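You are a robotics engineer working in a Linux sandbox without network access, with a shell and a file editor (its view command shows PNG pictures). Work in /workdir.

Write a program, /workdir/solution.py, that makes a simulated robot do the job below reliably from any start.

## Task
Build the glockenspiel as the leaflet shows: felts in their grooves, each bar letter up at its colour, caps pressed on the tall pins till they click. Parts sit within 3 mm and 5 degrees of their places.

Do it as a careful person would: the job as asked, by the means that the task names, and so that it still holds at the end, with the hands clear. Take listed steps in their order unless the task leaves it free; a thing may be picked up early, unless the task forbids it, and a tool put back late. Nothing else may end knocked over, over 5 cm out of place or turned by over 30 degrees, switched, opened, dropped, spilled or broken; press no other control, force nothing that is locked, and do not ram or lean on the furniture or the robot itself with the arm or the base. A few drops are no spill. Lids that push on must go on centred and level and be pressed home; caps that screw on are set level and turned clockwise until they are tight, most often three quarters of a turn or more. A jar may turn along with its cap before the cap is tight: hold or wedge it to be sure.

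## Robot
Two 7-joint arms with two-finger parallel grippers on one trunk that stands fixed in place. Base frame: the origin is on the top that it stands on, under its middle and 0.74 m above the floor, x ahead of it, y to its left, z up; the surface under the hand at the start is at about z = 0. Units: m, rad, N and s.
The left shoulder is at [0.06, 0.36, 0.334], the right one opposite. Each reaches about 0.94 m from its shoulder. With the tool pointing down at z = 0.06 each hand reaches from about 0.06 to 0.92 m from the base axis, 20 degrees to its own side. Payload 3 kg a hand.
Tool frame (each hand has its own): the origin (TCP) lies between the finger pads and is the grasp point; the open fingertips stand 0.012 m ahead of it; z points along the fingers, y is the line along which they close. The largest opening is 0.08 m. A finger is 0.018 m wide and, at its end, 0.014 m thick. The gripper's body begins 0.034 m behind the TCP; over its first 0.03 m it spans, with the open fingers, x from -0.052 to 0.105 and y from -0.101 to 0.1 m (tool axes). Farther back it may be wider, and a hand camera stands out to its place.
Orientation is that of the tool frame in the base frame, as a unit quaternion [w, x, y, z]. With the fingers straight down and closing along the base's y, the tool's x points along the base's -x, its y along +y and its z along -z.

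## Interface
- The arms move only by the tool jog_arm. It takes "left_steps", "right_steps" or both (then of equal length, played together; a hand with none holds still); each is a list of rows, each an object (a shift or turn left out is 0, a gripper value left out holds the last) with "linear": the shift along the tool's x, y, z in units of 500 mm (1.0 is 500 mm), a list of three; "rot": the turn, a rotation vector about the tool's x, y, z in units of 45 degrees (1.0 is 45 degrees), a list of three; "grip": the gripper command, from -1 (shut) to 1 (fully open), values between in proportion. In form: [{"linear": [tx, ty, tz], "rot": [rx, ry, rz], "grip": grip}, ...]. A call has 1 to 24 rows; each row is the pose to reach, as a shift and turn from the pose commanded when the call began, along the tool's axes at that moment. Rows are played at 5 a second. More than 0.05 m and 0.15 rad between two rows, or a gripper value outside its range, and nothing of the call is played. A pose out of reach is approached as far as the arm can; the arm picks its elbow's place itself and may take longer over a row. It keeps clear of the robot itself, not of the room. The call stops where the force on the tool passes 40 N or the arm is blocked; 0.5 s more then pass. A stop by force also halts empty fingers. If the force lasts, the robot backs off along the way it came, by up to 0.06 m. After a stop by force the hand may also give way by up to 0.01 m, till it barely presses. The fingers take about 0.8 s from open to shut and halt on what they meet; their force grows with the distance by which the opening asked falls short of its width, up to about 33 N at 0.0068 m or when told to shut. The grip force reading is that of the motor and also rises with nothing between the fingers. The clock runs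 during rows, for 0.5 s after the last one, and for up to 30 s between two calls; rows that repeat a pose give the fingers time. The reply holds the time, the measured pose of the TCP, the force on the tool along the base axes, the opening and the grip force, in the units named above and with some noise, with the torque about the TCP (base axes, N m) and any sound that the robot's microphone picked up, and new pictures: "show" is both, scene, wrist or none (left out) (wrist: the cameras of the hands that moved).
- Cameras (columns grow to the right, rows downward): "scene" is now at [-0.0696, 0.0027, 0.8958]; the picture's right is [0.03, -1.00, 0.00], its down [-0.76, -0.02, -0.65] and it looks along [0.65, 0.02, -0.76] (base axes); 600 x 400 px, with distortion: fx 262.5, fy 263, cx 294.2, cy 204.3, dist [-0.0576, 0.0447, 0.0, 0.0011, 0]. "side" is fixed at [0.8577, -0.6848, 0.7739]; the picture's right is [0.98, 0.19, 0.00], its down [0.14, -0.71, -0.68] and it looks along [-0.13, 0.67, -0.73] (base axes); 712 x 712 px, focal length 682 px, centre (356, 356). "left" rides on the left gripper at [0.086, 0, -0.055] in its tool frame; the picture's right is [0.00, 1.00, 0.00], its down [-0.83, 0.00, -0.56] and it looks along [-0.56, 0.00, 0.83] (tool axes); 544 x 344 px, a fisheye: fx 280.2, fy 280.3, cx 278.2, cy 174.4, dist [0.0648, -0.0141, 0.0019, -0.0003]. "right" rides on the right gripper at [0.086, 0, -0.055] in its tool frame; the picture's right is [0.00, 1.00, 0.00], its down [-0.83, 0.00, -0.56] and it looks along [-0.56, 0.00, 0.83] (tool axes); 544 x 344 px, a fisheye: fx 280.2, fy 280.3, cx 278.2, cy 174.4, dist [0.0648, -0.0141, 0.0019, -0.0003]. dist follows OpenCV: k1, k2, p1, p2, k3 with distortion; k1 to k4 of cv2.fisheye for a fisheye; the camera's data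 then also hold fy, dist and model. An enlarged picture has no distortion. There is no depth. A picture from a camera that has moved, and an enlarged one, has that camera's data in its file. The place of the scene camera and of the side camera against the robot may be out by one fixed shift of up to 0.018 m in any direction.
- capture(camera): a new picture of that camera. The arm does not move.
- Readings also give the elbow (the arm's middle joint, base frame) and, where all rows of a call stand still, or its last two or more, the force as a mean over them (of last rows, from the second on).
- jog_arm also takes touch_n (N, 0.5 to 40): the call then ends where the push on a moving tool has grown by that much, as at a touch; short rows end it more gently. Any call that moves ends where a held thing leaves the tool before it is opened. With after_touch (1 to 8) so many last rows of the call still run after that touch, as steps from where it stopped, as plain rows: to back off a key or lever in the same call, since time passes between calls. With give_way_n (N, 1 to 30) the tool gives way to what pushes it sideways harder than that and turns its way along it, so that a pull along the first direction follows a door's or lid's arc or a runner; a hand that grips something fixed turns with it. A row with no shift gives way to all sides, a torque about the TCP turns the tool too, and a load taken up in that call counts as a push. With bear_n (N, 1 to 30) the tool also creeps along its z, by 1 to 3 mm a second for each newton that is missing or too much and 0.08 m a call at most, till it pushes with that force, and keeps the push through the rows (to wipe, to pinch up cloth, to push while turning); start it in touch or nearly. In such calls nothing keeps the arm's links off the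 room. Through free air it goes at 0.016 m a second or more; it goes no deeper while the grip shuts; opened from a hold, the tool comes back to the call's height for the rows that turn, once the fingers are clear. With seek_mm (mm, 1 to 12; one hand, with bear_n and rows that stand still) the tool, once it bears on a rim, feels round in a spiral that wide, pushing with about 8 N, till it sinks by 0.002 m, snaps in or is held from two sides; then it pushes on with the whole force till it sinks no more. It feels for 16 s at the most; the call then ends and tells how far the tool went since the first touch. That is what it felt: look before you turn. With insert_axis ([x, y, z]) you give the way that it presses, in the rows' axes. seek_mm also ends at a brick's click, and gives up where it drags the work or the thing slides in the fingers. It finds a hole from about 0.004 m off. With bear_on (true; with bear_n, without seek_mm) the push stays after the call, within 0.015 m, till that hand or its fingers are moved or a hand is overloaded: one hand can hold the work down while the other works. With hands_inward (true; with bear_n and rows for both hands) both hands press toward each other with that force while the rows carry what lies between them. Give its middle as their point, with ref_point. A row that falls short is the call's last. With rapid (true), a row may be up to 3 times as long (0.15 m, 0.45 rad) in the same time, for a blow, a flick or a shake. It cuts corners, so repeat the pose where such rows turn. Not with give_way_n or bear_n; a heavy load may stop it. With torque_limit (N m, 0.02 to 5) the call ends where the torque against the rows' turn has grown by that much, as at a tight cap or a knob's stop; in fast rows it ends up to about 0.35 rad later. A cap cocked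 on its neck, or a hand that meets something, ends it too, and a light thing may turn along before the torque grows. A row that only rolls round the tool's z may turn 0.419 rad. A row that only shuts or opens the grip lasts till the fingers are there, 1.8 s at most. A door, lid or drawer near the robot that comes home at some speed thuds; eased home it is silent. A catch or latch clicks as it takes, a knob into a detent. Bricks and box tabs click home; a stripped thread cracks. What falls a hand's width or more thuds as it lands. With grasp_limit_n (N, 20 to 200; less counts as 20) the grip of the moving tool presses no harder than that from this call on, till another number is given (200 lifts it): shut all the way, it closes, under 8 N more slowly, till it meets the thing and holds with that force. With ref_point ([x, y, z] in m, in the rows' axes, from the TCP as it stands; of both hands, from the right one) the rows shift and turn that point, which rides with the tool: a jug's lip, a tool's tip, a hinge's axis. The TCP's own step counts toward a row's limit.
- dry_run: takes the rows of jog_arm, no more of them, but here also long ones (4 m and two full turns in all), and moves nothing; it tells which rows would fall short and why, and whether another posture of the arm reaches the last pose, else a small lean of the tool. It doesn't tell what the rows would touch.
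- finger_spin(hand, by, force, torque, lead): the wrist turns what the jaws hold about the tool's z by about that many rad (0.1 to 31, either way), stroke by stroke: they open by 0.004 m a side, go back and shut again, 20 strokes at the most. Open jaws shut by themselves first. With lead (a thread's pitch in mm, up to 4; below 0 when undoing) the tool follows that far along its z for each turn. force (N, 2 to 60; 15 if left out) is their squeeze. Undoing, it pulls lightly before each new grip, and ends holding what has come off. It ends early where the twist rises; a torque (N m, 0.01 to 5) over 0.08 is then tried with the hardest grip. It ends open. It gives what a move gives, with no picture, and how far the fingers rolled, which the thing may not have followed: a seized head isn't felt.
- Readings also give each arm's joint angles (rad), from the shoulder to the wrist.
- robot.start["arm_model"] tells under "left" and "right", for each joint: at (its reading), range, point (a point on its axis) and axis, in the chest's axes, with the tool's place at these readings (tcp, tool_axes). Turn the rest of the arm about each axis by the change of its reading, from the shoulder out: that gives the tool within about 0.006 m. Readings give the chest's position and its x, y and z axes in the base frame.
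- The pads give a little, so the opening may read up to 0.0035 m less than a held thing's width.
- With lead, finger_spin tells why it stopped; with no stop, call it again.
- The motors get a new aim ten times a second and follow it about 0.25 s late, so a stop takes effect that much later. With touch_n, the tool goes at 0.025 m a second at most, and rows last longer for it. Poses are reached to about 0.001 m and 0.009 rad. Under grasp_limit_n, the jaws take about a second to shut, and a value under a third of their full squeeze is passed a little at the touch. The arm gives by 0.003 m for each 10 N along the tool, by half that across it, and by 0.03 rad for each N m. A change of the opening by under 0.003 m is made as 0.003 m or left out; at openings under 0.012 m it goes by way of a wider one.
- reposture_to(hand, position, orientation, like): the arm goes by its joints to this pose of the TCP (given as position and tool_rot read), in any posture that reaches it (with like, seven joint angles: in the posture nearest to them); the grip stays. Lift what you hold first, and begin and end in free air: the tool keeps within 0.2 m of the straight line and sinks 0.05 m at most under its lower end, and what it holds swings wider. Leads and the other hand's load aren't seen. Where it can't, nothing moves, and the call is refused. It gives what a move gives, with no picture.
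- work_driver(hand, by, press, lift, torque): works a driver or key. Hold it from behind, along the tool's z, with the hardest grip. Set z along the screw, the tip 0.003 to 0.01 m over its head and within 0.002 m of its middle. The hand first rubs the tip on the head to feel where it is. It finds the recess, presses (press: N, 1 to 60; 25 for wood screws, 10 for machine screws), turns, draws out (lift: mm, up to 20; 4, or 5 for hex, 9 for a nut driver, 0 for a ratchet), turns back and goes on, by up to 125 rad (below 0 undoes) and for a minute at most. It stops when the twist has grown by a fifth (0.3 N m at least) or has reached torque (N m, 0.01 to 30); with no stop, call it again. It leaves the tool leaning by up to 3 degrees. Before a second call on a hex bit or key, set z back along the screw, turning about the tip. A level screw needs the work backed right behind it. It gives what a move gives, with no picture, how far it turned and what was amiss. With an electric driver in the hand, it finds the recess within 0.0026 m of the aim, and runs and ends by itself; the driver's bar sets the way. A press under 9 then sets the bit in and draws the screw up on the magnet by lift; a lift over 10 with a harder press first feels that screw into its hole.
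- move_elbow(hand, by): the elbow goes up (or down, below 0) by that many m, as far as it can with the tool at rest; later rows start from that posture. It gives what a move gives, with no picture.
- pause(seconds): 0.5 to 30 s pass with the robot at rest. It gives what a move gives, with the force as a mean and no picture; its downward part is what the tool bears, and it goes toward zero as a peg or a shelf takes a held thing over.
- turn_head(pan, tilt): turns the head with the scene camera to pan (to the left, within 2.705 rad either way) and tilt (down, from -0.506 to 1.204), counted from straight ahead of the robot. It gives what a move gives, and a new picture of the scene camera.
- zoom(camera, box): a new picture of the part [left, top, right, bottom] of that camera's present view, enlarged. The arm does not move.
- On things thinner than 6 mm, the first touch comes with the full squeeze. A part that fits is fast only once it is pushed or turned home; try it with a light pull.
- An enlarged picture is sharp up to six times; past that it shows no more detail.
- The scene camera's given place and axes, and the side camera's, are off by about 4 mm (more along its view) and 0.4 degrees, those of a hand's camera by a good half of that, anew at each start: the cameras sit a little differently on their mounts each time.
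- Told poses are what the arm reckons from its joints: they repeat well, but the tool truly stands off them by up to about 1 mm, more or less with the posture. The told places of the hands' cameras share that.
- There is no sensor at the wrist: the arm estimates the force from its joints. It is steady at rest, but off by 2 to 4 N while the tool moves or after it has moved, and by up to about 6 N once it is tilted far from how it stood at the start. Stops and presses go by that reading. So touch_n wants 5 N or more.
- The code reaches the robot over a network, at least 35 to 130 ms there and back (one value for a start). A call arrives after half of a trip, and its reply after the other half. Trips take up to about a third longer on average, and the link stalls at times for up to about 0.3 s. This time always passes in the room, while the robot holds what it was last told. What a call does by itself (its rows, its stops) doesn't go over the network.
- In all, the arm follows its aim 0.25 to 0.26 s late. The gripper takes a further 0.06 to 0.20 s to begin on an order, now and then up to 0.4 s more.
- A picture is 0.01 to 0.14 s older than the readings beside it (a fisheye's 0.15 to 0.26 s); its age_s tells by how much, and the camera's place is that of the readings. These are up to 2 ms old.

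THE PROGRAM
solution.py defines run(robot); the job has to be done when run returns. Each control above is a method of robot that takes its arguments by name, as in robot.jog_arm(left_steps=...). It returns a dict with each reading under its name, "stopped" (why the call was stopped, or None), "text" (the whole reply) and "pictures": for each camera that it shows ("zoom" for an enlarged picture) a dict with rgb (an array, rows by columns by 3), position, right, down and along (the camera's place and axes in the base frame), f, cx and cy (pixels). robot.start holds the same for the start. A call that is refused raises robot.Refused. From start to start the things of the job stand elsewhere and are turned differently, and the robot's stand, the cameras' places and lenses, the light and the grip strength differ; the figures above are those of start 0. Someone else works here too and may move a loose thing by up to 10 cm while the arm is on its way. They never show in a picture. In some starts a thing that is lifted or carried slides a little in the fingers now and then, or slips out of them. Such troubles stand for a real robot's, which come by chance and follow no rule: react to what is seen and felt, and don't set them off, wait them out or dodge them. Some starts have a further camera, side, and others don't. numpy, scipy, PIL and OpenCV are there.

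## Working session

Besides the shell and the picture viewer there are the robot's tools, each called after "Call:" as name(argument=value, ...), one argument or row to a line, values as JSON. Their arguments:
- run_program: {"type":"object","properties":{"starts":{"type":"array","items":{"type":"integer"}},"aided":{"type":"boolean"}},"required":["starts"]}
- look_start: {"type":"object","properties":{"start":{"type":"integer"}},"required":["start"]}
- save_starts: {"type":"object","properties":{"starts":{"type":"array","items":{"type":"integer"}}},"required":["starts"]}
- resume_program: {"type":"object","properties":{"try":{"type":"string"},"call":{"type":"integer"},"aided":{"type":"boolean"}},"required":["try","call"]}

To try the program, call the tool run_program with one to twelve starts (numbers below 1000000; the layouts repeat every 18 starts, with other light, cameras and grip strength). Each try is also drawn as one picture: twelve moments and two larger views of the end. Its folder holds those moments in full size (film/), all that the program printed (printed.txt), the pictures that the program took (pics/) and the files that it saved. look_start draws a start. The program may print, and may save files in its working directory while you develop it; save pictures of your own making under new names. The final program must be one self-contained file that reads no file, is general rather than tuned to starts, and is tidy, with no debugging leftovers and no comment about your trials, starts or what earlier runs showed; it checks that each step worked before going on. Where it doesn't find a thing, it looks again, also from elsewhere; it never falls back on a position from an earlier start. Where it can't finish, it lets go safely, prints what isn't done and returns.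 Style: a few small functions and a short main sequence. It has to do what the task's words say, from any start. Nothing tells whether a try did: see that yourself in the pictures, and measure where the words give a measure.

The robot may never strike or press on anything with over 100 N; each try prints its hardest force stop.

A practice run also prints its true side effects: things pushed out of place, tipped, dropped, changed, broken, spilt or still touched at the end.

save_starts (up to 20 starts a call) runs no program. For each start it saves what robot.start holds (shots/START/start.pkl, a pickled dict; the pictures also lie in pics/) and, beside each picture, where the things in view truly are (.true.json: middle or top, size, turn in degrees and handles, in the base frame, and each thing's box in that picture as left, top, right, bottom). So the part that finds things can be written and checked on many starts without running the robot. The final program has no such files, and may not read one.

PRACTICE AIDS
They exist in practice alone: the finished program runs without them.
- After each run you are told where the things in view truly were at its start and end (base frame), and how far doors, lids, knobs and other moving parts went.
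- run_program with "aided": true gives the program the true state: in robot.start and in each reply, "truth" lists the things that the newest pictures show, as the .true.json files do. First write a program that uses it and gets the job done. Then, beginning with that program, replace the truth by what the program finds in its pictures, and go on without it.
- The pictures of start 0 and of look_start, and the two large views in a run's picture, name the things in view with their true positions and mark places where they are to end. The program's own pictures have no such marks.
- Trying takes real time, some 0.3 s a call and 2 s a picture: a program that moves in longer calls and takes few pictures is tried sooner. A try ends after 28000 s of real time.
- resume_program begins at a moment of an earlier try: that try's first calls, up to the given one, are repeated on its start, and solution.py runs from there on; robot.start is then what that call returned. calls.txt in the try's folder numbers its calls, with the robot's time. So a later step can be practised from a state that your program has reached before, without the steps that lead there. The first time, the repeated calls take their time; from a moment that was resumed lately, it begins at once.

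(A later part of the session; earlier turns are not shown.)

View /workdir/tmp/m1.png

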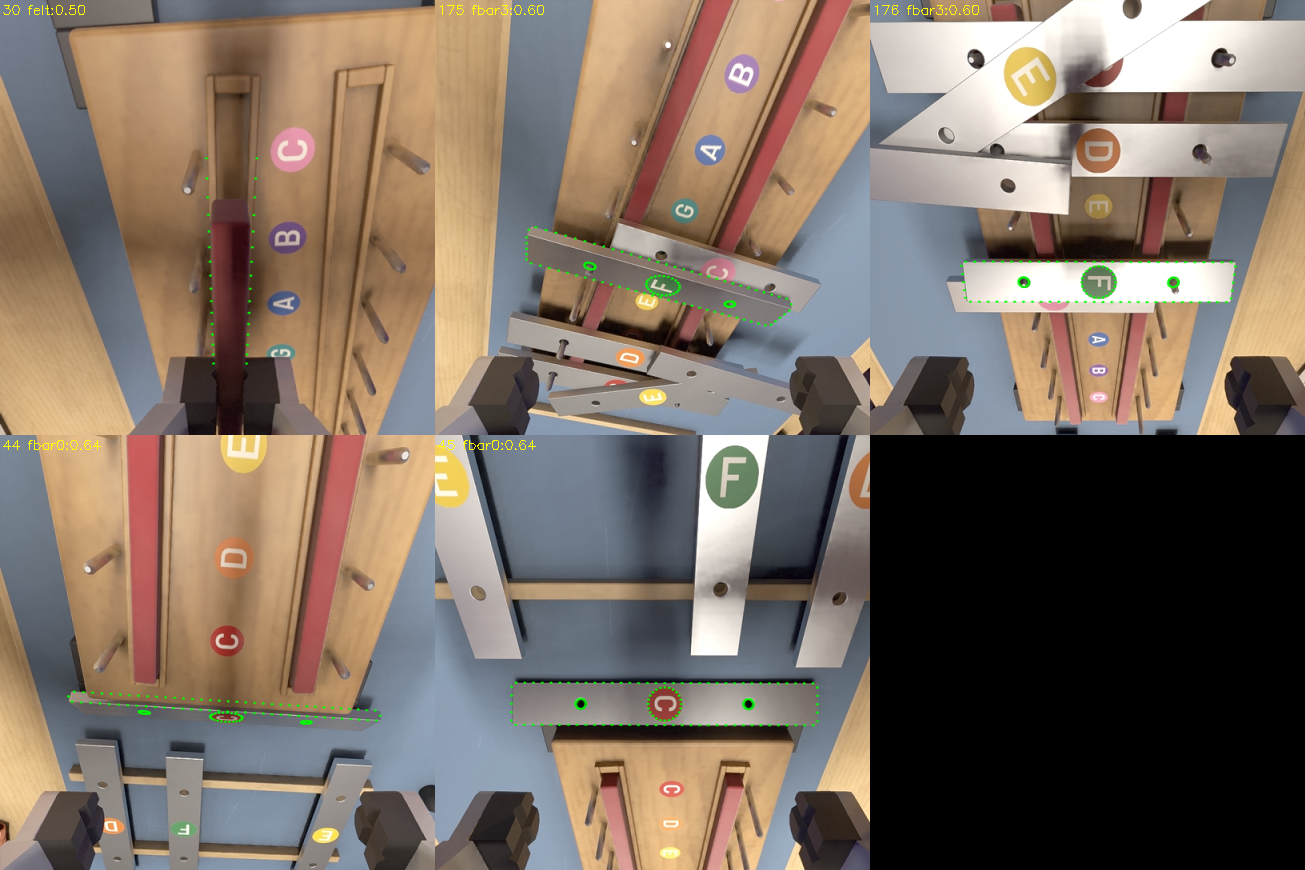

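```bash
cd /workdir && wc -l p1_base.py p2_find.py p3_job.py && cat p1_base.py
```

```text
  441 p1_base.py
  227 p2_find.py
  569 p3_job.py
 1237 total
"""Builds the glockenspiel: two felts, eight bars from low C upward, then eight caps.

Poses are 4x4 matrices in the base frame. A hand's pose is its tool frame turned so that x is
ahead and z is up when the fingers point down; its camera then sits behind it, on the -x side.
A positive pitch raises the camera. Lengths are in metres, angles in degrees.
"""
import re
from contextlib import suppress
from copy import copy
from itertools import product

import cv2
import numpy as np
from numpy.linalg import inv, norm
from scipy.spatial.transform import Rotation
import pickle, time  #D

# The kit. The frame's origin is the middle of its top; x points from the tall pins to the short
# ones and y from low C to high C. Felts and bars lie along their x, a cap's closed end is its +z.
TABLE_TOP, TRAY_TOP, BAR_TOP = -0.038, -0.026, 0.020
TRAY, TABLE = (-0.112, 0.205, -0.400, 0.400), (-0.22, 0.245, -0.48, 0.48)
RAIL_HEIGHT, RACK_Y, RAIL_Y, BRACKET_HEIGHT = 0.009, 0.29, 0.045, 0.012
FRAME, FREE_PLACE = (-0.0695, 0.0695, -0.164, 0.164), (0.125, 0, TRAY_TOP)
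NOTES = ("low C", "D", "E", "F", "G", "A", "B", "high C")
COLOURS = ((170, 35, 40), (215, 100, 40), (220, 175, 50), (60, 130, 65),
           (60, 140, 135), (55, 75, 150), (115, 65, 145), (230, 115, 150))
WOOD, BLUE, STEEL, RED = (175, 115, 60), (85, 100, 130), (150, 135, 135), (130, 30, 35)
NOTE_Y = (np.arange(8) - 3.5) * 0.036
PIN_X = 0.048 - 0.002 * np.arange(8)
TALL_PIN, SHORT_PIN, PIN_RADIUS, DOT_RADIUS = 0.0325, 0.0254, 0.0019, 0.00765
GROOVE_X, GROOVE_SLANT, GROOVE_WALL = 0.0285, np.degrees(np.arctan(1 / 18)), 0.005
FELT, GRIPPED_FELT_WIDTH = np.array([0.290, 0.010, 0.014]), 0.0087
BARS = [np.array([0.175 * 2 ** (-step / 24), 0.024, 0.006]) for step in (0, 2, 4, 5, 7, 9, 11, 12)]
STICKER_RADIUS, HOLE_RADIUS = 0.0095, 0.0029
CAP_RADIUS, CAP_HEIGHT, CAP_SEAT = 0.007, 0.017, 0.0325

# The hand, in its own frame.
FLIP = np.diag([-1.0, 1, -1, 1])
FINGERTIP, FINGER_WIDTH, FINGER_THICKNESS, PALM = 0.012, 0.018, 0.014, 0.034
WRIST, WRIST_TURN, REACH, TRAVEL_HEIGHT = 0.21, 155, 0.79, 0.062
CAMERA = np.array([[0, 0.8272, 0.5619, -0.086], [1, 0, 0, 0], [0, 0.5619, -0.8272, 0.055], [0, 0, 0, 1]])
NEAR_BOX, CAP_BOX = (122, 0, 422, 300), (198, 90, 358, 250)


class Stuck(Exception):
    """A step could not be done."""


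class Missed(Exception):
    """An attempt went wrong and can be made again."""


# ---------------------------------------------------------------- geometry

def pose_at(xyz=(0, 0, 0), yaw=0, pitch=0, roll=0):
    pose = np.eye(4)
    pose[:3, :3] = Rotation.from_euler("ZYX", [yaw, pitch, roll], degrees=True).as_matrix()
    pose[:3, 3] = xyz
    return pose


def angles(pose):
    return Rotation.from_matrix(pose[:3, :3]).as_euler("ZYX", degrees=True)


def heading(vector):
    return np.degrees(np.arctan2(vector[1], vector[0]))


def wrap(angle, period=360):
    return (angle + period / 2) % period - period / 2


def raised(pose, height):
    return pose_at((0, 0, height)) @ pose


def nudged(pose, change):
    """The pose after a shift and a rotation vector (rad) along its own axes."""
    step = np.eye(4)
    step[:3, :3] = cv2.Rodrigues(np.array(change[3:], float))[0]
    step[:3, 3] = change[:3]
    return pose @ step


def difference(a, b):
    """Shift and rotation vector (rad) that lead from a to b, along the axes of a."""
    step = inv(a) @ b
    return np.r_[step[:3, 3], Rotation.from_matrix(step[:3, :3]).as_rotvec()]


def place(pose, points):
    return np.asarray(points) @ pose[:3, :3].T + pose[:3, 3]


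def within(box, points, margin=0.0):
    return np.all((points[..., :2] > np.array(box[0:4:2]) - margin) & (points[..., :2] < np.array(box[1:4:2]) + margin), -1)


# ---------------------------------------------------------------- pictures

class View:
    """A picture of a hand's camera, with the camera's and the hand's pose."""

    def __init__(self, picture, mount, opening, frame):
        told = np.eye(4)
        u, _, vt = np.linalg.svd(np.array([picture[k] for k in ("right", "down", "along")]).T)
        told[:3, :3], told[:3, 3] = u @ vt, picture["position"]
        self.hand, self.camera, self.opening, self.frame = told @ inv(CAMERA), told @ mount, opening, frame
        self.focal = np.array([picture["f"], picture.get("fy", picture["f"])])
        self.centre = np.array([picture["cx"], picture["cy"]]) - 0.5
        self.fisheye = picture["dist"] if picture.get("model") == "fisheye" else None
        self.log = np.log(cv2.GaussianBlur(np.float32(picture["rgb"]), (0, 0), 0.7) + 6)

    def project(self, points, camera=None):
        p = place(inv(self.camera if camera is None else camera), points)
        if self.fisheye is None:
            return self.centre + self.focal * p[..., :2] / np.maximum(p[..., 2:], 1e-3)
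        radius = norm(p[..., :2], axis=-1, keepdims=True) + 1e-12
        angle = np.arctan2(radius, p[..., 2:])
        bent = angle * np.polyval([*self.fisheye[::-1], 1], angle ** 2)
        return self.centre + self.focal * p[..., :2] * bent / radius

    def brightness(self):
        """The same view in the grey of its brightest channel, in which black stands out from any colour."""
        grey = copy(self)
        grey.log = np.dstack([cv2.GaussianBlur(self.log.max(axis=-1), (0, 0), 0.7)] * 3)
        return grey

    def sample(self, pixels):
        return cv2.remap(self.log, np.float32(pixels), None, cv2.INTER_LINEAR, borderMode=cv2.BORDER_REPLICATE)

    def sees(self, points, margin=2):
        """Which points are in the picture and not behind the fingers or the gripper's body."""
        pixels = self.project(points)
        seen = np.all((pixels > margin) & (pixels < np.array(self.log.shape[1::-1]) - margin - 1), axis=-1)
        eye, p = CAMERA[:3, 3], place(inv(self.hand), points)
        for x in (-FINGER_WIDTH / 2, 0, FINGER_WIDTH / 2):
            share = (x - eye[0]) / np.maximum(p[..., :1] - eye[0], 1e-6)
            _, y, z = np.moveaxis(eye + share * (p - eye), -1, 0)
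            out = np.abs(y) - self.opening / 2
            finger = (z > -FINGERTIP - 0.001) & (out > -0.002) & (out < 0.018 + 0.5 * np.maximum(z, 0))
            seen &= ~((share[..., 0] < 1) & (finger | (z > 0.022)))
        return seen

    def behind_frame(self, points):
        if self.frame is None:
            return np.zeros(len(points), bool)
        eye, p = (place(inv(self.frame), at) for at in (self.camera[:3, 3], points))
        return (p[:, 2] < -0.004) & within(FRAME, eye + (p - eye) * eye[2] / np.maximum(eye[2] - p[:, 2:], 1e-6), 0.001)

    def from_above(self, middle, size, pixel):
        """The plane of a pose as a map of log colours (rows along x), and where that map is valid."""
        x, y = (np.arange(-(s / 2 // pixel), s / 2 // pixel + 1) * pixel for s in size)
        points = place(middle, np.stack(np.broadcast_arrays(x[:, None], y, 0), -1))
        return self.sample(self.project(points)), self.sees(points), points


# ---------------------------------------------------------------- outlines and their fit
# An outline is a table with a row for each point on an edge: the point, the edge's direction
# (anticlockwise round the thing, as seen) and the log colour of the inside less that of the
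# outside, or zeros where that is unknown.

def edge_rows(points, directions, contrast):
    contrast = np.array(contrast, float) / (norm(contrast) or 1)
    return np.hstack(np.broadcast_arrays(points, directions, contrast[None]))


def line(a, b, count, contrast=(0, 0, 0)):
    a, b = np.array(a, float), np.array(b, float)
    return edge_rows(a + (np.arange(count)[:, None] + 0.5) / count * (b - a), (b - a) / norm(b - a), contrast)


def circle(middle, radius, count, contrast=(0, 0, 0)):
    turn = np.arange(count) * 2 * np.pi / count
    out = np.stack([np.cos(turn), np.sin(turn), 0 * turn], 1)
    return edge_rows(middle + radius * out, np.cross([0, 0, 1], out), contrast)


def hue_step(inside, outside):
    step = np.log(np.array(inside, float) / outside)
    return step - step.mean()


def silhouette(corners, eye, spacing, contrast):
    """The outline of the convex body with these corners as it is seen from the eye."""
    ahead = -eye / norm(eye)
    right = np.cross(ahead, [0.01, 1, 0.02] if abs(ahead[1]) < 0.9 else [1, 0, 0])
    rays = corners - eye
    flat = rays @ np.array([right, np.cross(right, ahead)]).T / np.maximum(rays @ ahead, 1e-3)[:, None]
    hull = corners[cv2.convexHull(np.float32(flat), returnPoints=False)[:, 0]]
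    return np.vstack([line(a, b, max(1, round(norm(b - a) / spacing)), contrast)
                      for a, b in zip(hull, np.roll(hull, -1, 0))])


def top_outline(size, eye, spacing, contrast):
    """The edges of a box's top behind which the eye sees the background."""
    corners = np.array([(1, -1, 1), (1, 1, 1), (-1, 1, 1), (-1, -1, 1)]) * size / 2
    rows = [line(a, b, max(6, round(norm(b - a) / spacing)), contrast)
            for a, b in zip(corners, np.roll(corners, -1, 0)) if np.cross(b - a, eye - a)[2] > 0]
    return np.vstack(rows)


def frame_outline(eye, notes=range(8)):
    rows = [circle((0, NOTE_Y[i], 0), DOT_RADIUS, 24, hue_step(COLOURS[i], WOOD)) for i in notes]
    for i in notes:
        for x, height in ((-PIN_X[i], TALL_PIN), (PIN_X[i], SHORT_PIN)):
            rows.append(circle((x, NOTE_Y[i], height), 0.001, 6))
    _, x, _, y = FRAME
    corners = np.array([(x, -y, 0), (x, y, 0), (-x, y, 0), (-x, -y, 0)])
    for a, b in zip(corners, np.roll(corners, -1, 0)):
        if np.cross(b - a, eye - a)[2] > 0:
            rows.append(line(0.8 * a + 0.2 * b, 0.2 * a + 0.8 * b, 16, hue_step(WOOD, BLUE)))
    return np.vstack(rows)


def felt_outline(eye, width=FELT[1]):
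    return top_outline(np.array([FELT[0], width, FELT[2]]) - (0.001, 0.0003, 0.0006), eye, 0.004, (1, -1, 0))


def strip_outline(size, eye, contrast):
    """The outline of a strip that may lie on any side, less a face that is seen too slantwise to show its colour."""
    corners = np.array(list(product((-1, 1), repeat=3)))
    facing = corners[:, 1:] * (eye[1:] - np.sign(eye[1:]) * size[1:] / 2) / norm(eye[1:])
    return silhouette(corners[facing.max(axis=1) > 0.3] * size / 2, eye, 0.005, contrast)


def fallen_felt_outline(eye):
    return strip_outline(FELT - 0.0005, eye, (1, -1, 0))


def bar_outline(note, fallen=False):
    """The holes and the edges of the face that is turned to the eye, and the sticker if it is on that face."""
    size = BARS[note]
    sticker = circle((0, 0, size[2] / 2), STICKER_RADIUS, 24, hue_step(COLOURS[note], STEEL))
    holes = np.vstack([circle((side * PIN_X[note], 0, size[2] / 2), HOLE_RADIUS, 16) for side in (-1, 1)])

    def outline(eye):
        turn = np.array([1, 1, 1] if eye[2] > 0 else [1, -1, -1])
        eye = eye * turn
        rows = [strip_outline(size, eye, (0, 0, 0)) if fallen else top_outline(size, eye, 0.005, (0, 0, 0))]
        if eye[2] > 0.25 * norm(eye):
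            rows += [holes, sticker] if turn[2] > 0 else [holes]
        return np.vstack(rows) * np.r_[turn, turn, 1, 1, 1]

    return outline


def cap_outline(eye):
    rings = ((0.0068, -0.0083), (0.0068, 0.0057), (0.0046, 0.0083))
    corners = np.vstack([circle((0, 0, z), radius, 32)[:, :3] for radius, z in rings])
    return silhouette(corners, eye, 0.0012, (-1, -1, -1))


def find_edges(view, outline, pose, reach):
    """Looks across each visible point of the outline, up to reach (m) away, for the best edge."""
    rows = outline(place(inv(pose), view.camera[:3, 3]))
    points = place(pose, rows[:, :3])
    rows = rows[view.sees(points) & ~view.behind_frame(points)]
    if len(rows) == 0:
        return np.zeros((0, 3)), np.zeros((0, 2)), np.zeros((0, 2)), np.zeros(0), np.zeros(0)
    points = place(pose, rows[:, :3])
    pixels = view.project(points)
    along = view.project(place(pose, rows[:, :3] + 1e-4 * rows[:, 3:6])) - pixels
    along /= norm(along, axis=1, keepdims=True) + 1e-12
    outward = along[:, ::-1] * (-1, 1)
    scale = view.focal[0] / norm(points - view.camera[:3, 3], axis=1)
    span = max(2.0, reach * np.median(scale))
    offsets = np.arange(-np.ceil(span) - 1, np.ceil(span) + 1.1, 0.5)
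    probes = pixels[:, None] + offsets[:, None] * outward[:, None]
    profile = sum(view.sample(probes + k * along[:, None]) for k in (-1.5, 0, 1.5)) / 3
    steps = profile[:, :-2] - profile[:, 2:]
    known = rows[:, 6:].any(axis=1, keepdims=True)
    strength = np.where(known, np.einsum("nkc,nc->nk", steps, rows[:, 6:]), norm(steps, axis=2))
    best = (strength * (1 - 0.5 * (offsets[1:-1] / offsets[-1]) ** 2))[:, 1:-1].argmax(axis=1) + 1
    before, peak, after = (strength[np.arange(len(rows)), best + k] for k in (-1, 0, 1))
    shift = offsets[best + 1] + 0.5 * np.clip(0.5 * (before - after) / np.minimum(before - 2 * peak + after, -1e-6), -1, 1)
    return rows[:, :3], pixels + shift[:, None] * outward, outward, np.clip(peak / 0.08, 0, 1), scale


def fit(views, outline, pose, spread, reaches, mount_spread=(0,) * 6):
    """Fits a pose, and if asked the camera's mount, to the edges in the views.

    spread is how far each of the pose's six values may be off (m, degrees). Returns the pose,
    the share of the outline that lies on edges, and the change of the mount.
    """
    spread = np.r_[spread, mount_spread] * np.tile([1, 1, 1, np.pi / 180, np.pi / 180, np.pi / 180], 2)
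    free, change = np.flatnonzero(spread), np.zeros(12)
    cameras = [view.camera for view in views]

    def misses(change):
        return np.concatenate([
            np.sum((view.project(place(nudged(pose, change[:6]), points), nudged(camera, change[6:])) - pixels) * outward, 1) / scale
            for view, camera, (points, pixels, outward, _, scale) in zip(views, cameras, edges)])

    for reach in reaches:
        edges = [find_edges(view, outline, nudged(pose, change[:6]), reach) for view in views]
        trust = np.concatenate([found[3] for found in edges])
        if len(trust) < 10:
            return pose, 0.0, np.zeros(6)
        noise = max(reach / 4, 0.00015)
        for _ in range(3):
            miss = misses(change)
            slope = np.stack([misses(change + 1e-6 * np.eye(12)[k]) - miss for k in free], 1) / 1e-6 * spread[free]
            weight = trust / (noise ** 2 + miss ** 2) / 4
            change[free] -= spread[free] * np.linalg.solve(
                slope.T @ (slope * weight[:, None]) + np.eye(len(free)),
                slope.T @ (weight * miss) + change[free] / spread[free])
        for view, camera in zip(views, cameras):
            view.camera = nudged(camera, change[6:])
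    scale = np.concatenate([found[4] for found in edges])
    tolerance = np.maximum(0.0002, 0.7 / scale)
    return nudged(pose, change[:6]), np.mean(trust * np.exp(-0.5 * (misses(change) / tolerance) ** 2)), change[6:]


# ---------------------------------------------------------------- the arms

class Arm:
    """One arm with its camera. Its poses are in the coordinates that this camera sees."""

    def __init__(self, robot, name):
        self.robot, self.name, self.side = robot, name, 1 if name == "left" else -1
        self.shoulder = np.array([0.06, 0.36 * self.side, 0.334])
        self.reading, self.bias, self.mount = robot.start, np.zeros(3), np.eye(4)
        self.frame, self.other, self.parked = None, None, False
        self.load, self.way_back, self.free_place, self.clicks = 0, None, pose_at(FREE_PLACE, 90), 0
        self.fitted, self.false_spots, self.failed_grasps = [], [], []

    @property
    def pose(self):
        w, *xyz = self.reading[self.name + "_tool_rot"]
        tool = pose_at(self.reading[self.name + "_position"] + self.bias)
        tool[:3, :3] = Rotation.from_quat([*xyz, w]).as_matrix()
        return tool @ FLIP

    @property
    def opening(self):
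        return self.reading[self.name + "_width"]

    def doubts(self, pose):
        """How often this arm has looked at about this place in vain."""
        return sum(norm((pose - false)[:3, 3]) < 0.012 for false in self.false_spots)

    def failures(self, hand):
        """How often this arm has tried about this grasp in vain."""
        return sum(norm((hand - failed)[:2, 3]) < 0.012 and abs(hand[:3, 1] @ failed[:3, 1]) > 0.9 for failed in self.failed_grasps)

    def play(self, path, opening=None, **options):
        """Runs through the poses of a path. False if the motion was stopped on the way."""
        start = self.pose
        for first in range(0, len(path), 20):
            rows = []
            for pose in path[first:first + 20]:
                step = difference(start @ FLIP, pose @ FLIP)
                rows.append({"linear": list(step[:3] / 0.5), "rot": list(step[3:] / (np.pi / 4))})
                if opening is not None:
                    rows[-1]["grip"] = float(np.clip(opening / 0.04 - 1, -1, 1))
            self.reading = self.robot.jog_arm(**{self.name + "_steps": rows}, **options)
            trace(self, path, opening, options)  #D
            self.clicks += bool(re.search(r"heard.*(snap|click)", self.reading["text"]))
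            if self.load and abs(self.opening - self.load) > 0.0012:
                self.load = self.opening if self.opening > 0.002 else 0
                raise Missed("it has shifted in the fingers" if self.load else "it has slipped out of the fingers")
            if self.reading["stopped"]:
                return False
            start = pose
        return True

    def middle_yaw(self, pose):
        """The yaw in the middle of the wrist's range at this place."""
        return heading(pose[:3, 3] - self.shoulder) - 45 * self.side

    def coordinates(self, pose):
        """Position, yaw within the wrist's range, and the tilt about the base's x and y that follows it."""
        axis = np.cross((0, 0, 1), pose[:3, 2])
        tilt = axis * np.arctan2(norm(axis), pose[2, 2]) / (norm(axis) or 1)
        yaw, middle = heading(Rotation.from_rotvec(-tilt).apply(pose[:3, 0])), self.middle_yaw(pose)
        return np.r_[pose[:3, 3], middle + wrap(yaw - middle), np.degrees(tilt[:2])]

    def can_turn_to(self, pose):
        return abs(wrap(angles(pose)[0] - self.middle_yaw(pose))) < WRIST_TURN

    def leaned(self, pose):
        """The pose, leaning toward the shoulder as far as it takes to reach it."""
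        toward = heading(self.shoulder - pose[:3, 3])
        for lean in range(0, 31, 2):
            turn = pose_at(pose[:3, 3], toward)
            result = turn @ pose_at(pitch=lean) @ inv(turn) @ pose
            if norm(place(result, (0, 0, WRIST)) - self.shoulder) < REACH:
                break
        return result

    def go(self, *goals, opening=None, step=0.04, rest=0, **options):
        """Moves in straight lines through the goals and stays at the last for some rows."""
        path = [self.pose]
        for goal in goals:
            a, b = self.coordinates(path[-1]), self.coordinates(goal)
            count = int(max(norm(b[:3] - a[:3]) / step, np.abs(b[3:] - a[3:]).sum() / 8)) + 1
            path += [nudged(pose_at(c[:3]), (0, 0, 0, *np.radians(c[4:]), 0)) @ pose_at(yaw=c[3])
                     for c in np.linspace(a, b, count + 1)[1:]]
        return self.play(path[1:] + path[-1:] * rest, opening, **options)

    def travel(self, goal, opening=None, rest=3, height=TRAVEL_HEIGHT):
        """Goes up, across at a height over the frame and down to the goal, with the other arm out of the way."""
        self.other.park()
        self.parked = False
        height += -TABLE_TOP if self.frame is None else self.frame[2, 3]
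        up, over = (raised(pose, max(0, height - pose[2, 3])) for pose in (self.pose, goal))
        risen = self.pose[2, 3] > height - 0.005 or self.go(up, step=0.025)
        if not (risen and self.go(over, over, goal, opening=opening, rest=rest)):
            raise Missed(f"the {self.name} arm was stopped on its way")

    def park(self):
        if not self.parked:
            self.go(raised(self.pose, max(0, 0.16 - self.pose[2, 3])), pose_at((0.5, 0.52 * self.side, 0.3)))
            self.parked = True

    def grip(self, opening):
        self.load = 0
        self.play([self.pose] * 2, opening)

    def squeeze(self, narrowest, widest):
        """Shuts the fingers on something that should be of this width."""
        opening = self.opening
        self.grip(0)
        width = self.opening
        if not narrowest - 0.004 < width < widest + 0.0005:
            self.grip(opening)
            raise Missed(f"the fingers shut to {width * 1000:.0f} mm")
        self.load = width

    def look(self, box=None):
        """Takes a picture, enlarged if a box is given. The arm has to be at rest."""
        if box is None:
            picture = self.robot.capture(camera=self.name)["pictures"][self.name]
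        else:
            picture = self.robot.zoom(camera=self.name, box=[float(v) for v in box])["pictures"]["zoom"]
        view = View(picture, self.mount, self.opening, self.frame)
        self.bias = view.hand[:3, 3] - self.reading[self.name + "_position"]
        keep(self, view, picture)  #D
        return view
```

```bash
cd /workdir && cat p2_find.py
```

```text
# ---------------------------------------------------------------- spotting things in a wide view

def chroma(log):
    return np.float32(log - log.mean(axis=-1, keepdims=True))


def grid(size, pixel):
    ticks = np.arange(-(size / 2 // pixel), size / 2 // pixel + 1) * pixel
    return np.meshgrid(ticks, ticks, indexing="ij")


def best_matches(image, model, yaws, points, count):
    """Where a model, turned by any of the yaws, correlates best with a map: (pose, score) pairs."""
    middle = ((len(model) - 1) / 2,) * 2
    image, model = np.float32(np.atleast_3d(image)), np.float32(np.atleast_3d(model))
    scores = np.array([
        sum(cv2.filter2D(image[..., k], -1, cv2.warpAffine(model[..., k], turn, model.shape[:2]), borderType=0)
            for k in range(model.shape[2]))
        for turn in (cv2.getRotationMatrix2D(middle, float(yaw), 1) for yaw in yaws)])
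    best = scores.max(axis=0)
    peaks = np.argwhere(best == cv2.dilate(best, np.ones((9, 9))))
    peaks = peaks[np.argsort(-best[tuple(peaks.T)])[:count]]
    return [(pose_at(points[r, c], yaws[scores[:, r, c].argmax()]), best[r, c]) for r, c in peaks]


def contrast_model(inside, outside):
    return inside / inside.sum() - outside / outside.sum()


def spot_frame(view):
    """The frame's rough pose: the best match of its wood, its dots and the blue round it."""
    log, seen, points = view.from_above(pose_at((0.6, 0, -TABLE_TOP)), (0.7, 0.9), 0.002)
    x, y = grid(0.42, 0.002)
    model = np.zeros(x.shape + (3,)) + BLUE
    model[within(FRAME, np.dstack([x, y]))] = WOOD
    for colour, at in zip(COLOURS, NOTE_Y):
        model[np.hypot(x, y - at) < DOT_RADIUS] = colour
    inside = within(FRAME, np.dstack([x, y]), 0.025)
    model, image = chroma(np.log(model)), chroma(log)
    model = (model - model[inside].mean(axis=0)) * inside[..., None]
    image = (image - image[seen].mean(axis=0)) * seen[..., None]
    return best_matches(image, model, range(-60, 61, 3), points, 1)[0][0]


def work_map(view, frame, height, pixel, margin=-0.004):
    """The table round the frame from above, at a height over the tray, and where it is seen."""
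    log, seen, points = view.from_above(frame @ pose_at((0, 0, TRAY_TOP + height)), (0.56, 1.04), pixel)
    eye, rays = place(inv(frame), view.camera[:3, 3]), place(inv(frame), points)
    on_table = eye + (rays - eye) * (eye[2] - TABLE_TOP) / (eye[2] - rays[..., 2:])
    return log, seen & within(TABLE, on_table, margin), points


def fixtures():
    """The tray, its rails and brackets, and the frame with its grooves and pins, as (pose, size) of their tops."""
    tops = [((np.mean(TRAY[:2]), 0, TRAY_TOP), np.diff(TRAY)[::2], 0), ((0, 0, 0), np.diff(FRAME)[::2], 0)]
    for a, b in product((-1, 1), repeat=2):
        tops.append(((0.008, a * RACK_Y + b * RAIL_Y, TRAY_TOP + RAIL_HEIGHT), (0.21, 0.008), 0))
        tops.append(((a * 0.0555, b * 0.15, TRAY_TOP + BRACKET_HEIGHT), (0.046, 0.046), 0))
    for side, height in ((-1, TALL_PIN), (1, SHORT_PIN)):
        tops.append(((side * GROOVE_X, 0, GROOVE_WALL + 0.0015), (0.017, 0.298), side * GROOVE_SLANT))
        tops += [((side * x, y, height), (0.006, 0.006), 0) for x, y in zip(PIN_X, NOTE_Y)]
    return [(pose_at(middle, yaw), np.r_[size, 0]) for middle, size, yaw in tops]


FIXTURES = fixtures()


def ground(arm, points, loose=()):
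    """The height of what stands under the points: the table, a fixture, a fitted part or one of the loose ones."""
    local = place(inv(arm.frame), points)
    heights = np.full(local.shape[:-1], TABLE_TOP)
    for pose, size in (*FIXTURES, *((part.seat, part.size) for part in arm.fitted), *loose):
        x, y, _ = np.moveaxis(np.abs((local - pose[:3, 3]) @ pose[:3, :3]) - size / 2, -1, 0)
        heights = np.where((x < 0.001) & (y < 0.001), np.maximum(heights, pose[2, 3] + size[2] / 2), heights)
    return arm.frame[2, 3] + heights


def along_ray(view, pose, height):
    """The pose, slid along the camera's line of sight to a height."""
    ray = pose[:3, 3] - view.camera[:3, 3]
    return pose_at(ray * (height - pose[2, 3]) / ray[2]) @ pose


def onto_frame(view, frame, pose, rise):
    """The pose as it would be at this rise over the frame if it is seen against the frame."""
    lifted = along_ray(view, pose, frame[2, 3] + rise)
    return lifted if within(FRAME, place(inv(frame), lifted[:3, 3])) else pose


def spot_felts(view, frame):
    """Poses of long red strips, each with how clearly it shows."""
    log, seen, points = work_map(view, frame, FELT[2] / 2, 0.002)
    redness = np.clip(log @ (1, -2, 1), 0.1, 0.6) * seen
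    x, y = np.abs(grid(0.34, 0.002))
    inside = (x < FELT[0] / 2) & (y < FELT[1] / 2)
    model = contrast_model(inside, (x < FELT[0] / 2 + 0.02) & (y < 0.018) & ~inside)
    for pose, match in best_matches(redness, model, np.arange(0, 180, 2), points, 12):
        if match > 0.25:
            pose, score, _ = fit([view], felt_outline, onto_frame(view, frame, pose, FELT[2] / 2),
                                 (0.01, 0.005, 0.001, 0, 0, 2), (0.015, 0.01, 0.005, 0.003, 0.002))
            mark([view], 'felt', pose, score); say('  match', float(match))  #D
            if score > 0.35:
                yield pose, score


def spot_bars(view, frame, note):
    """Poses of grey strips that may be this note's bar, either side up, each with how well it fits."""
    log, seen, points = work_map(view, frame, RAIL_HEIGHT + BARS[note][2] / 2, 0.002)
    greyness = np.clip(1.8 - np.abs(log @ (1, 0, -1) - 0.11) / 0.15, 0, 1) * seen
    x, y = np.abs(grid(0.22, 0.002))
    inside = (x < BARS[note][0] / 2) & (y < BARS[note][1] / 2)
    around = (x < BARS[note][0] / 2 + 0.02) & (y < BARS[note][1] / 2 + 0.008) & ~inside
    sticker = np.hypot(x, y) < STICKER_RADIUS
    for pose, match in best_matches(greyness, contrast_model(inside & ~sticker, around), np.arange(0, 180, 5), points, 20):
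        for roll, weight in ((0, 1), (180, 0.6)) if match > 0.15 else ():
            start = onto_frame(view, frame, pose, FELT[2] + BARS[note][2] / 2) @ pose_at(roll=roll)
            bar, score, _ = fit([view], bar_outline(note), start, (0.01, 0.004, 0.004, 0, 0, 3), (0.01, 0.006, 0.003, 0.002))
            score *= weight * face_match(view, bar, note)
            if score > 0.2:
                mark([view], f'bar{note}', bar, score)  #D
                yield bar, score


def face_match(view, bar, note):
    """From 0 to 1: how well the middle of a bar shows the hue of a note's sticker, or none if it is the underside."""
    side = np.sign(place(inv(bar), view.camera[:3, 3])[2])
    log, _, _ = view.from_above(bar @ pose_at((0, 0, side * BARS[note][2] / 2)), (0.04, 0.04), 0.001)
    x, y = grid(0.04, 0.001)
    radius = np.hypot(x, y)
    step = chroma(log[radius < 0.008].mean(axis=0) - log[(radius > 0.012) & (abs(y) < 0.008)].mean(axis=0))
    hue = hue_step(COLOURS[note], STEEL)
    return np.clip(step @ hue / norm(hue) / max(norm(step), 0.08) if side > 0 else 1.5 - norm(step) / 0.08, 0, 1)


def fit_fallen(views, wide, guess, part):
    """The pose and score of a strip that may lean and lie on any side, from its rough pose in a wide view."""
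    def fitted(start, reaches):
        pose, score, _ = fit(views, part.fallen_outline, start, (0.006, 0.005, 0.005, 15, 4, 3), reaches)
        return pose, score

    def best(fits, count):
        return sorted(fits, key=lambda pair: -pair[1])[:count]

    ends = [[along_ray(wide, guess @ pose_at((side * part.size[0] / 2, 0, 0)), guess[2, 3] + rise)[:3, 3]
             for rise in np.arange(-0.036, 0.05, 0.012)] for side in (-1, 1)]
    starts = [pose_at((a + b) / 2, heading(b - a), np.degrees(np.arcsin((a - b)[2] / norm(a - b))), roll)
              for a, b in product(*ends) if abs(a[2] - b[2]) < 0.35 * part.size[0] for roll in (0, 50, -50)]
    rough = best([fitted(start, (0.006, 0.004, 0.002)) for start in starts], 6)
    return best([fitted(pose @ pose_at(roll=roll), (0.004, 0.003, 0.002, 0.001))
                 for pose, _ in rough for roll in range(0, part.symmetry, 45)], 48)


def darkness(log, most=np.inf):
    """How much darker than all round it each place of a 1 mm map is. Strips and shadows don't count."""
    light = cv2.GaussianBlur(log.max(axis=-1), (0, 0), 1)
    x, y = grid(0.046, 0.001)
    strokes = [np.uint8((np.abs(x * np.sin(turn) - y * np.cos(turn)) < 0.0007) & (np.hypot(x, y) < 0.0225))
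               for turn in np.arange(8) * np.pi / 8]
    around = np.min([cv2.morphologyEx(light, cv2.MORPH_CLOSE, stroke) for stroke in strokes], axis=0)
    return cv2.GaussianBlur(np.minimum(around - light, most), (0, 0), 3.5)


def over_tall_pin(frame, pose, margin):
    x, y, _ = place(inv(frame), pose[:3, 3])
    return np.hypot(x + PIN_X, y - NOTE_Y).min() < margin


def spot_caps(view, frame):
    """Places of small dark things that are not on the pins, each with how clearly it shows."""
    log, seen, points = work_map(view, frame, CAP_RADIUS / 2, 0.001, margin=0.02)
    light = cv2.GaussianBlur(log.max(axis=-1), (0, 0), 2.5)
    dark = np.minimum(darkness(log), np.percentile(light[seen], 75) - light - 0.45) * seen
    found = []
    for pose, match in best_matches(dark, np.ones((1, 1)), [0], points, 50):
        pose = onto_frame(view, frame, pose, BAR_TOP + CAP_RADIUS)
        if match > 0.3 and within(TABLE, place(inv(frame), pose[:3, 3]), 0.01) and not over_tall_pin(frame, pose, 0.011):
            found.append((pose, match))
            mark([view], 'cap', pose, match) if match > 0.5 else 0  #D
    return found


def pinpoint(arm, views, guess):
    """The point near the guess that is a dark spot in all the views and at a cap's height over the ground."""
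    best = []
    for level in arm.frame[2, 3] + np.array([TABLE_TOP, TRAY_TOP, 0, BAR_TOP - 0.002]):
        maps = [view.from_above(pose_at((*guess[:2, 3], level + 0.0075)), (0.09, 0.09), 0.001) for view in views]
        points = maps[0][2]
        rests = cv2.dilate(np.uint8(np.abs(level - ground(arm, points)) < 0.003), np.ones((7, 7)))
        dark = np.min([darkness(log, 0.6) * seen for log, seen, _ in maps], axis=0) * rests
        dark -= 8 * norm(points - guess[:3, 3], axis=-1)
        best.append((dark.max(), points.reshape(-1, 3)[dark.argmax()]))
    say('  pinpoint', round(max(b[0] for b in best), 2))  #D
    return max(best, key=lambda pair: pair[0])[1]


def lies(cap):
    return abs(cap[2, 2]) < 0.7


def fit_cap(views, point):
    """The pose and score of the cap near a point. Only its height tells which end of a standing one is up."""
    def fitted(start, reaches):
        spread = (0.0005, 0.004, 0.004, 20, 2, 0) if lies(start) else (0.004, 0.004, 0.002, 2, 2, 0)
        cap = fit(views, cap_outline, start, spread, reaches)[0]
        score = np.mean([fit([view], cap_outline, cap, (0.0004,) * 3 + (2, 2, 0), reaches[-2:])[1] for view in views])
        return cap, score - (0 if lies(cap) else 100 * max(0, abs(cap[2, 3] - point[2] - 0.0006) - 0.0006))

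    fits = [fitted(pose_at(point + (x, y, 0), yaw, pitch), (0.004, 0.003, 0.002, 0.001, 0.0005))
            for x, y in ((0, 0), (0.005, 0), (-0.005, 0), (0, 0.005), (0, -0.005))
            for yaw, pitch in ((0, 0), (0, 90), (45, 90), (90, 90), (135, 90))]
    fits += [fitted(cap @ pose_at(roll=180), (0.002, 0.002, 0.001, 0.0005)) for cap, _ in fits]
    cap, score = max(fits, key=lambda pair: pair[1])
    say('  axis', round(heading(cap[:3, 2])), round(cap[2, 2], 2), 'next', round(max([0] + [s for p, s in fits if p[:3, 2] @ cap[:3, 2] < 0.7]), 2))  #D
    return cap, score


def clutter(views, frame, middle):
    """The points round a pose, a little above it, near which all the views show sharp edges."""
    busy = True
    for view in views:
        log, seen, points = view.from_above(raised(middle, 0.005), (0.08, 0.08), 0.0005)
        sharp = norm(np.dstack(np.gradient(cv2.GaussianBlur(log, (0, 0), 1.2), axis=(0, 1))), axis=2) > 0.17
        busy &= (cv2.dilate(np.uint8(sharp), np.ones((9, 9))) > 0) | ~seen
    beside = norm(points - middle[:3, 3], axis=-1) > 0.013
    return points[busy & beside & within(TABLE, place(inv(frame), points), -0.006)]
```

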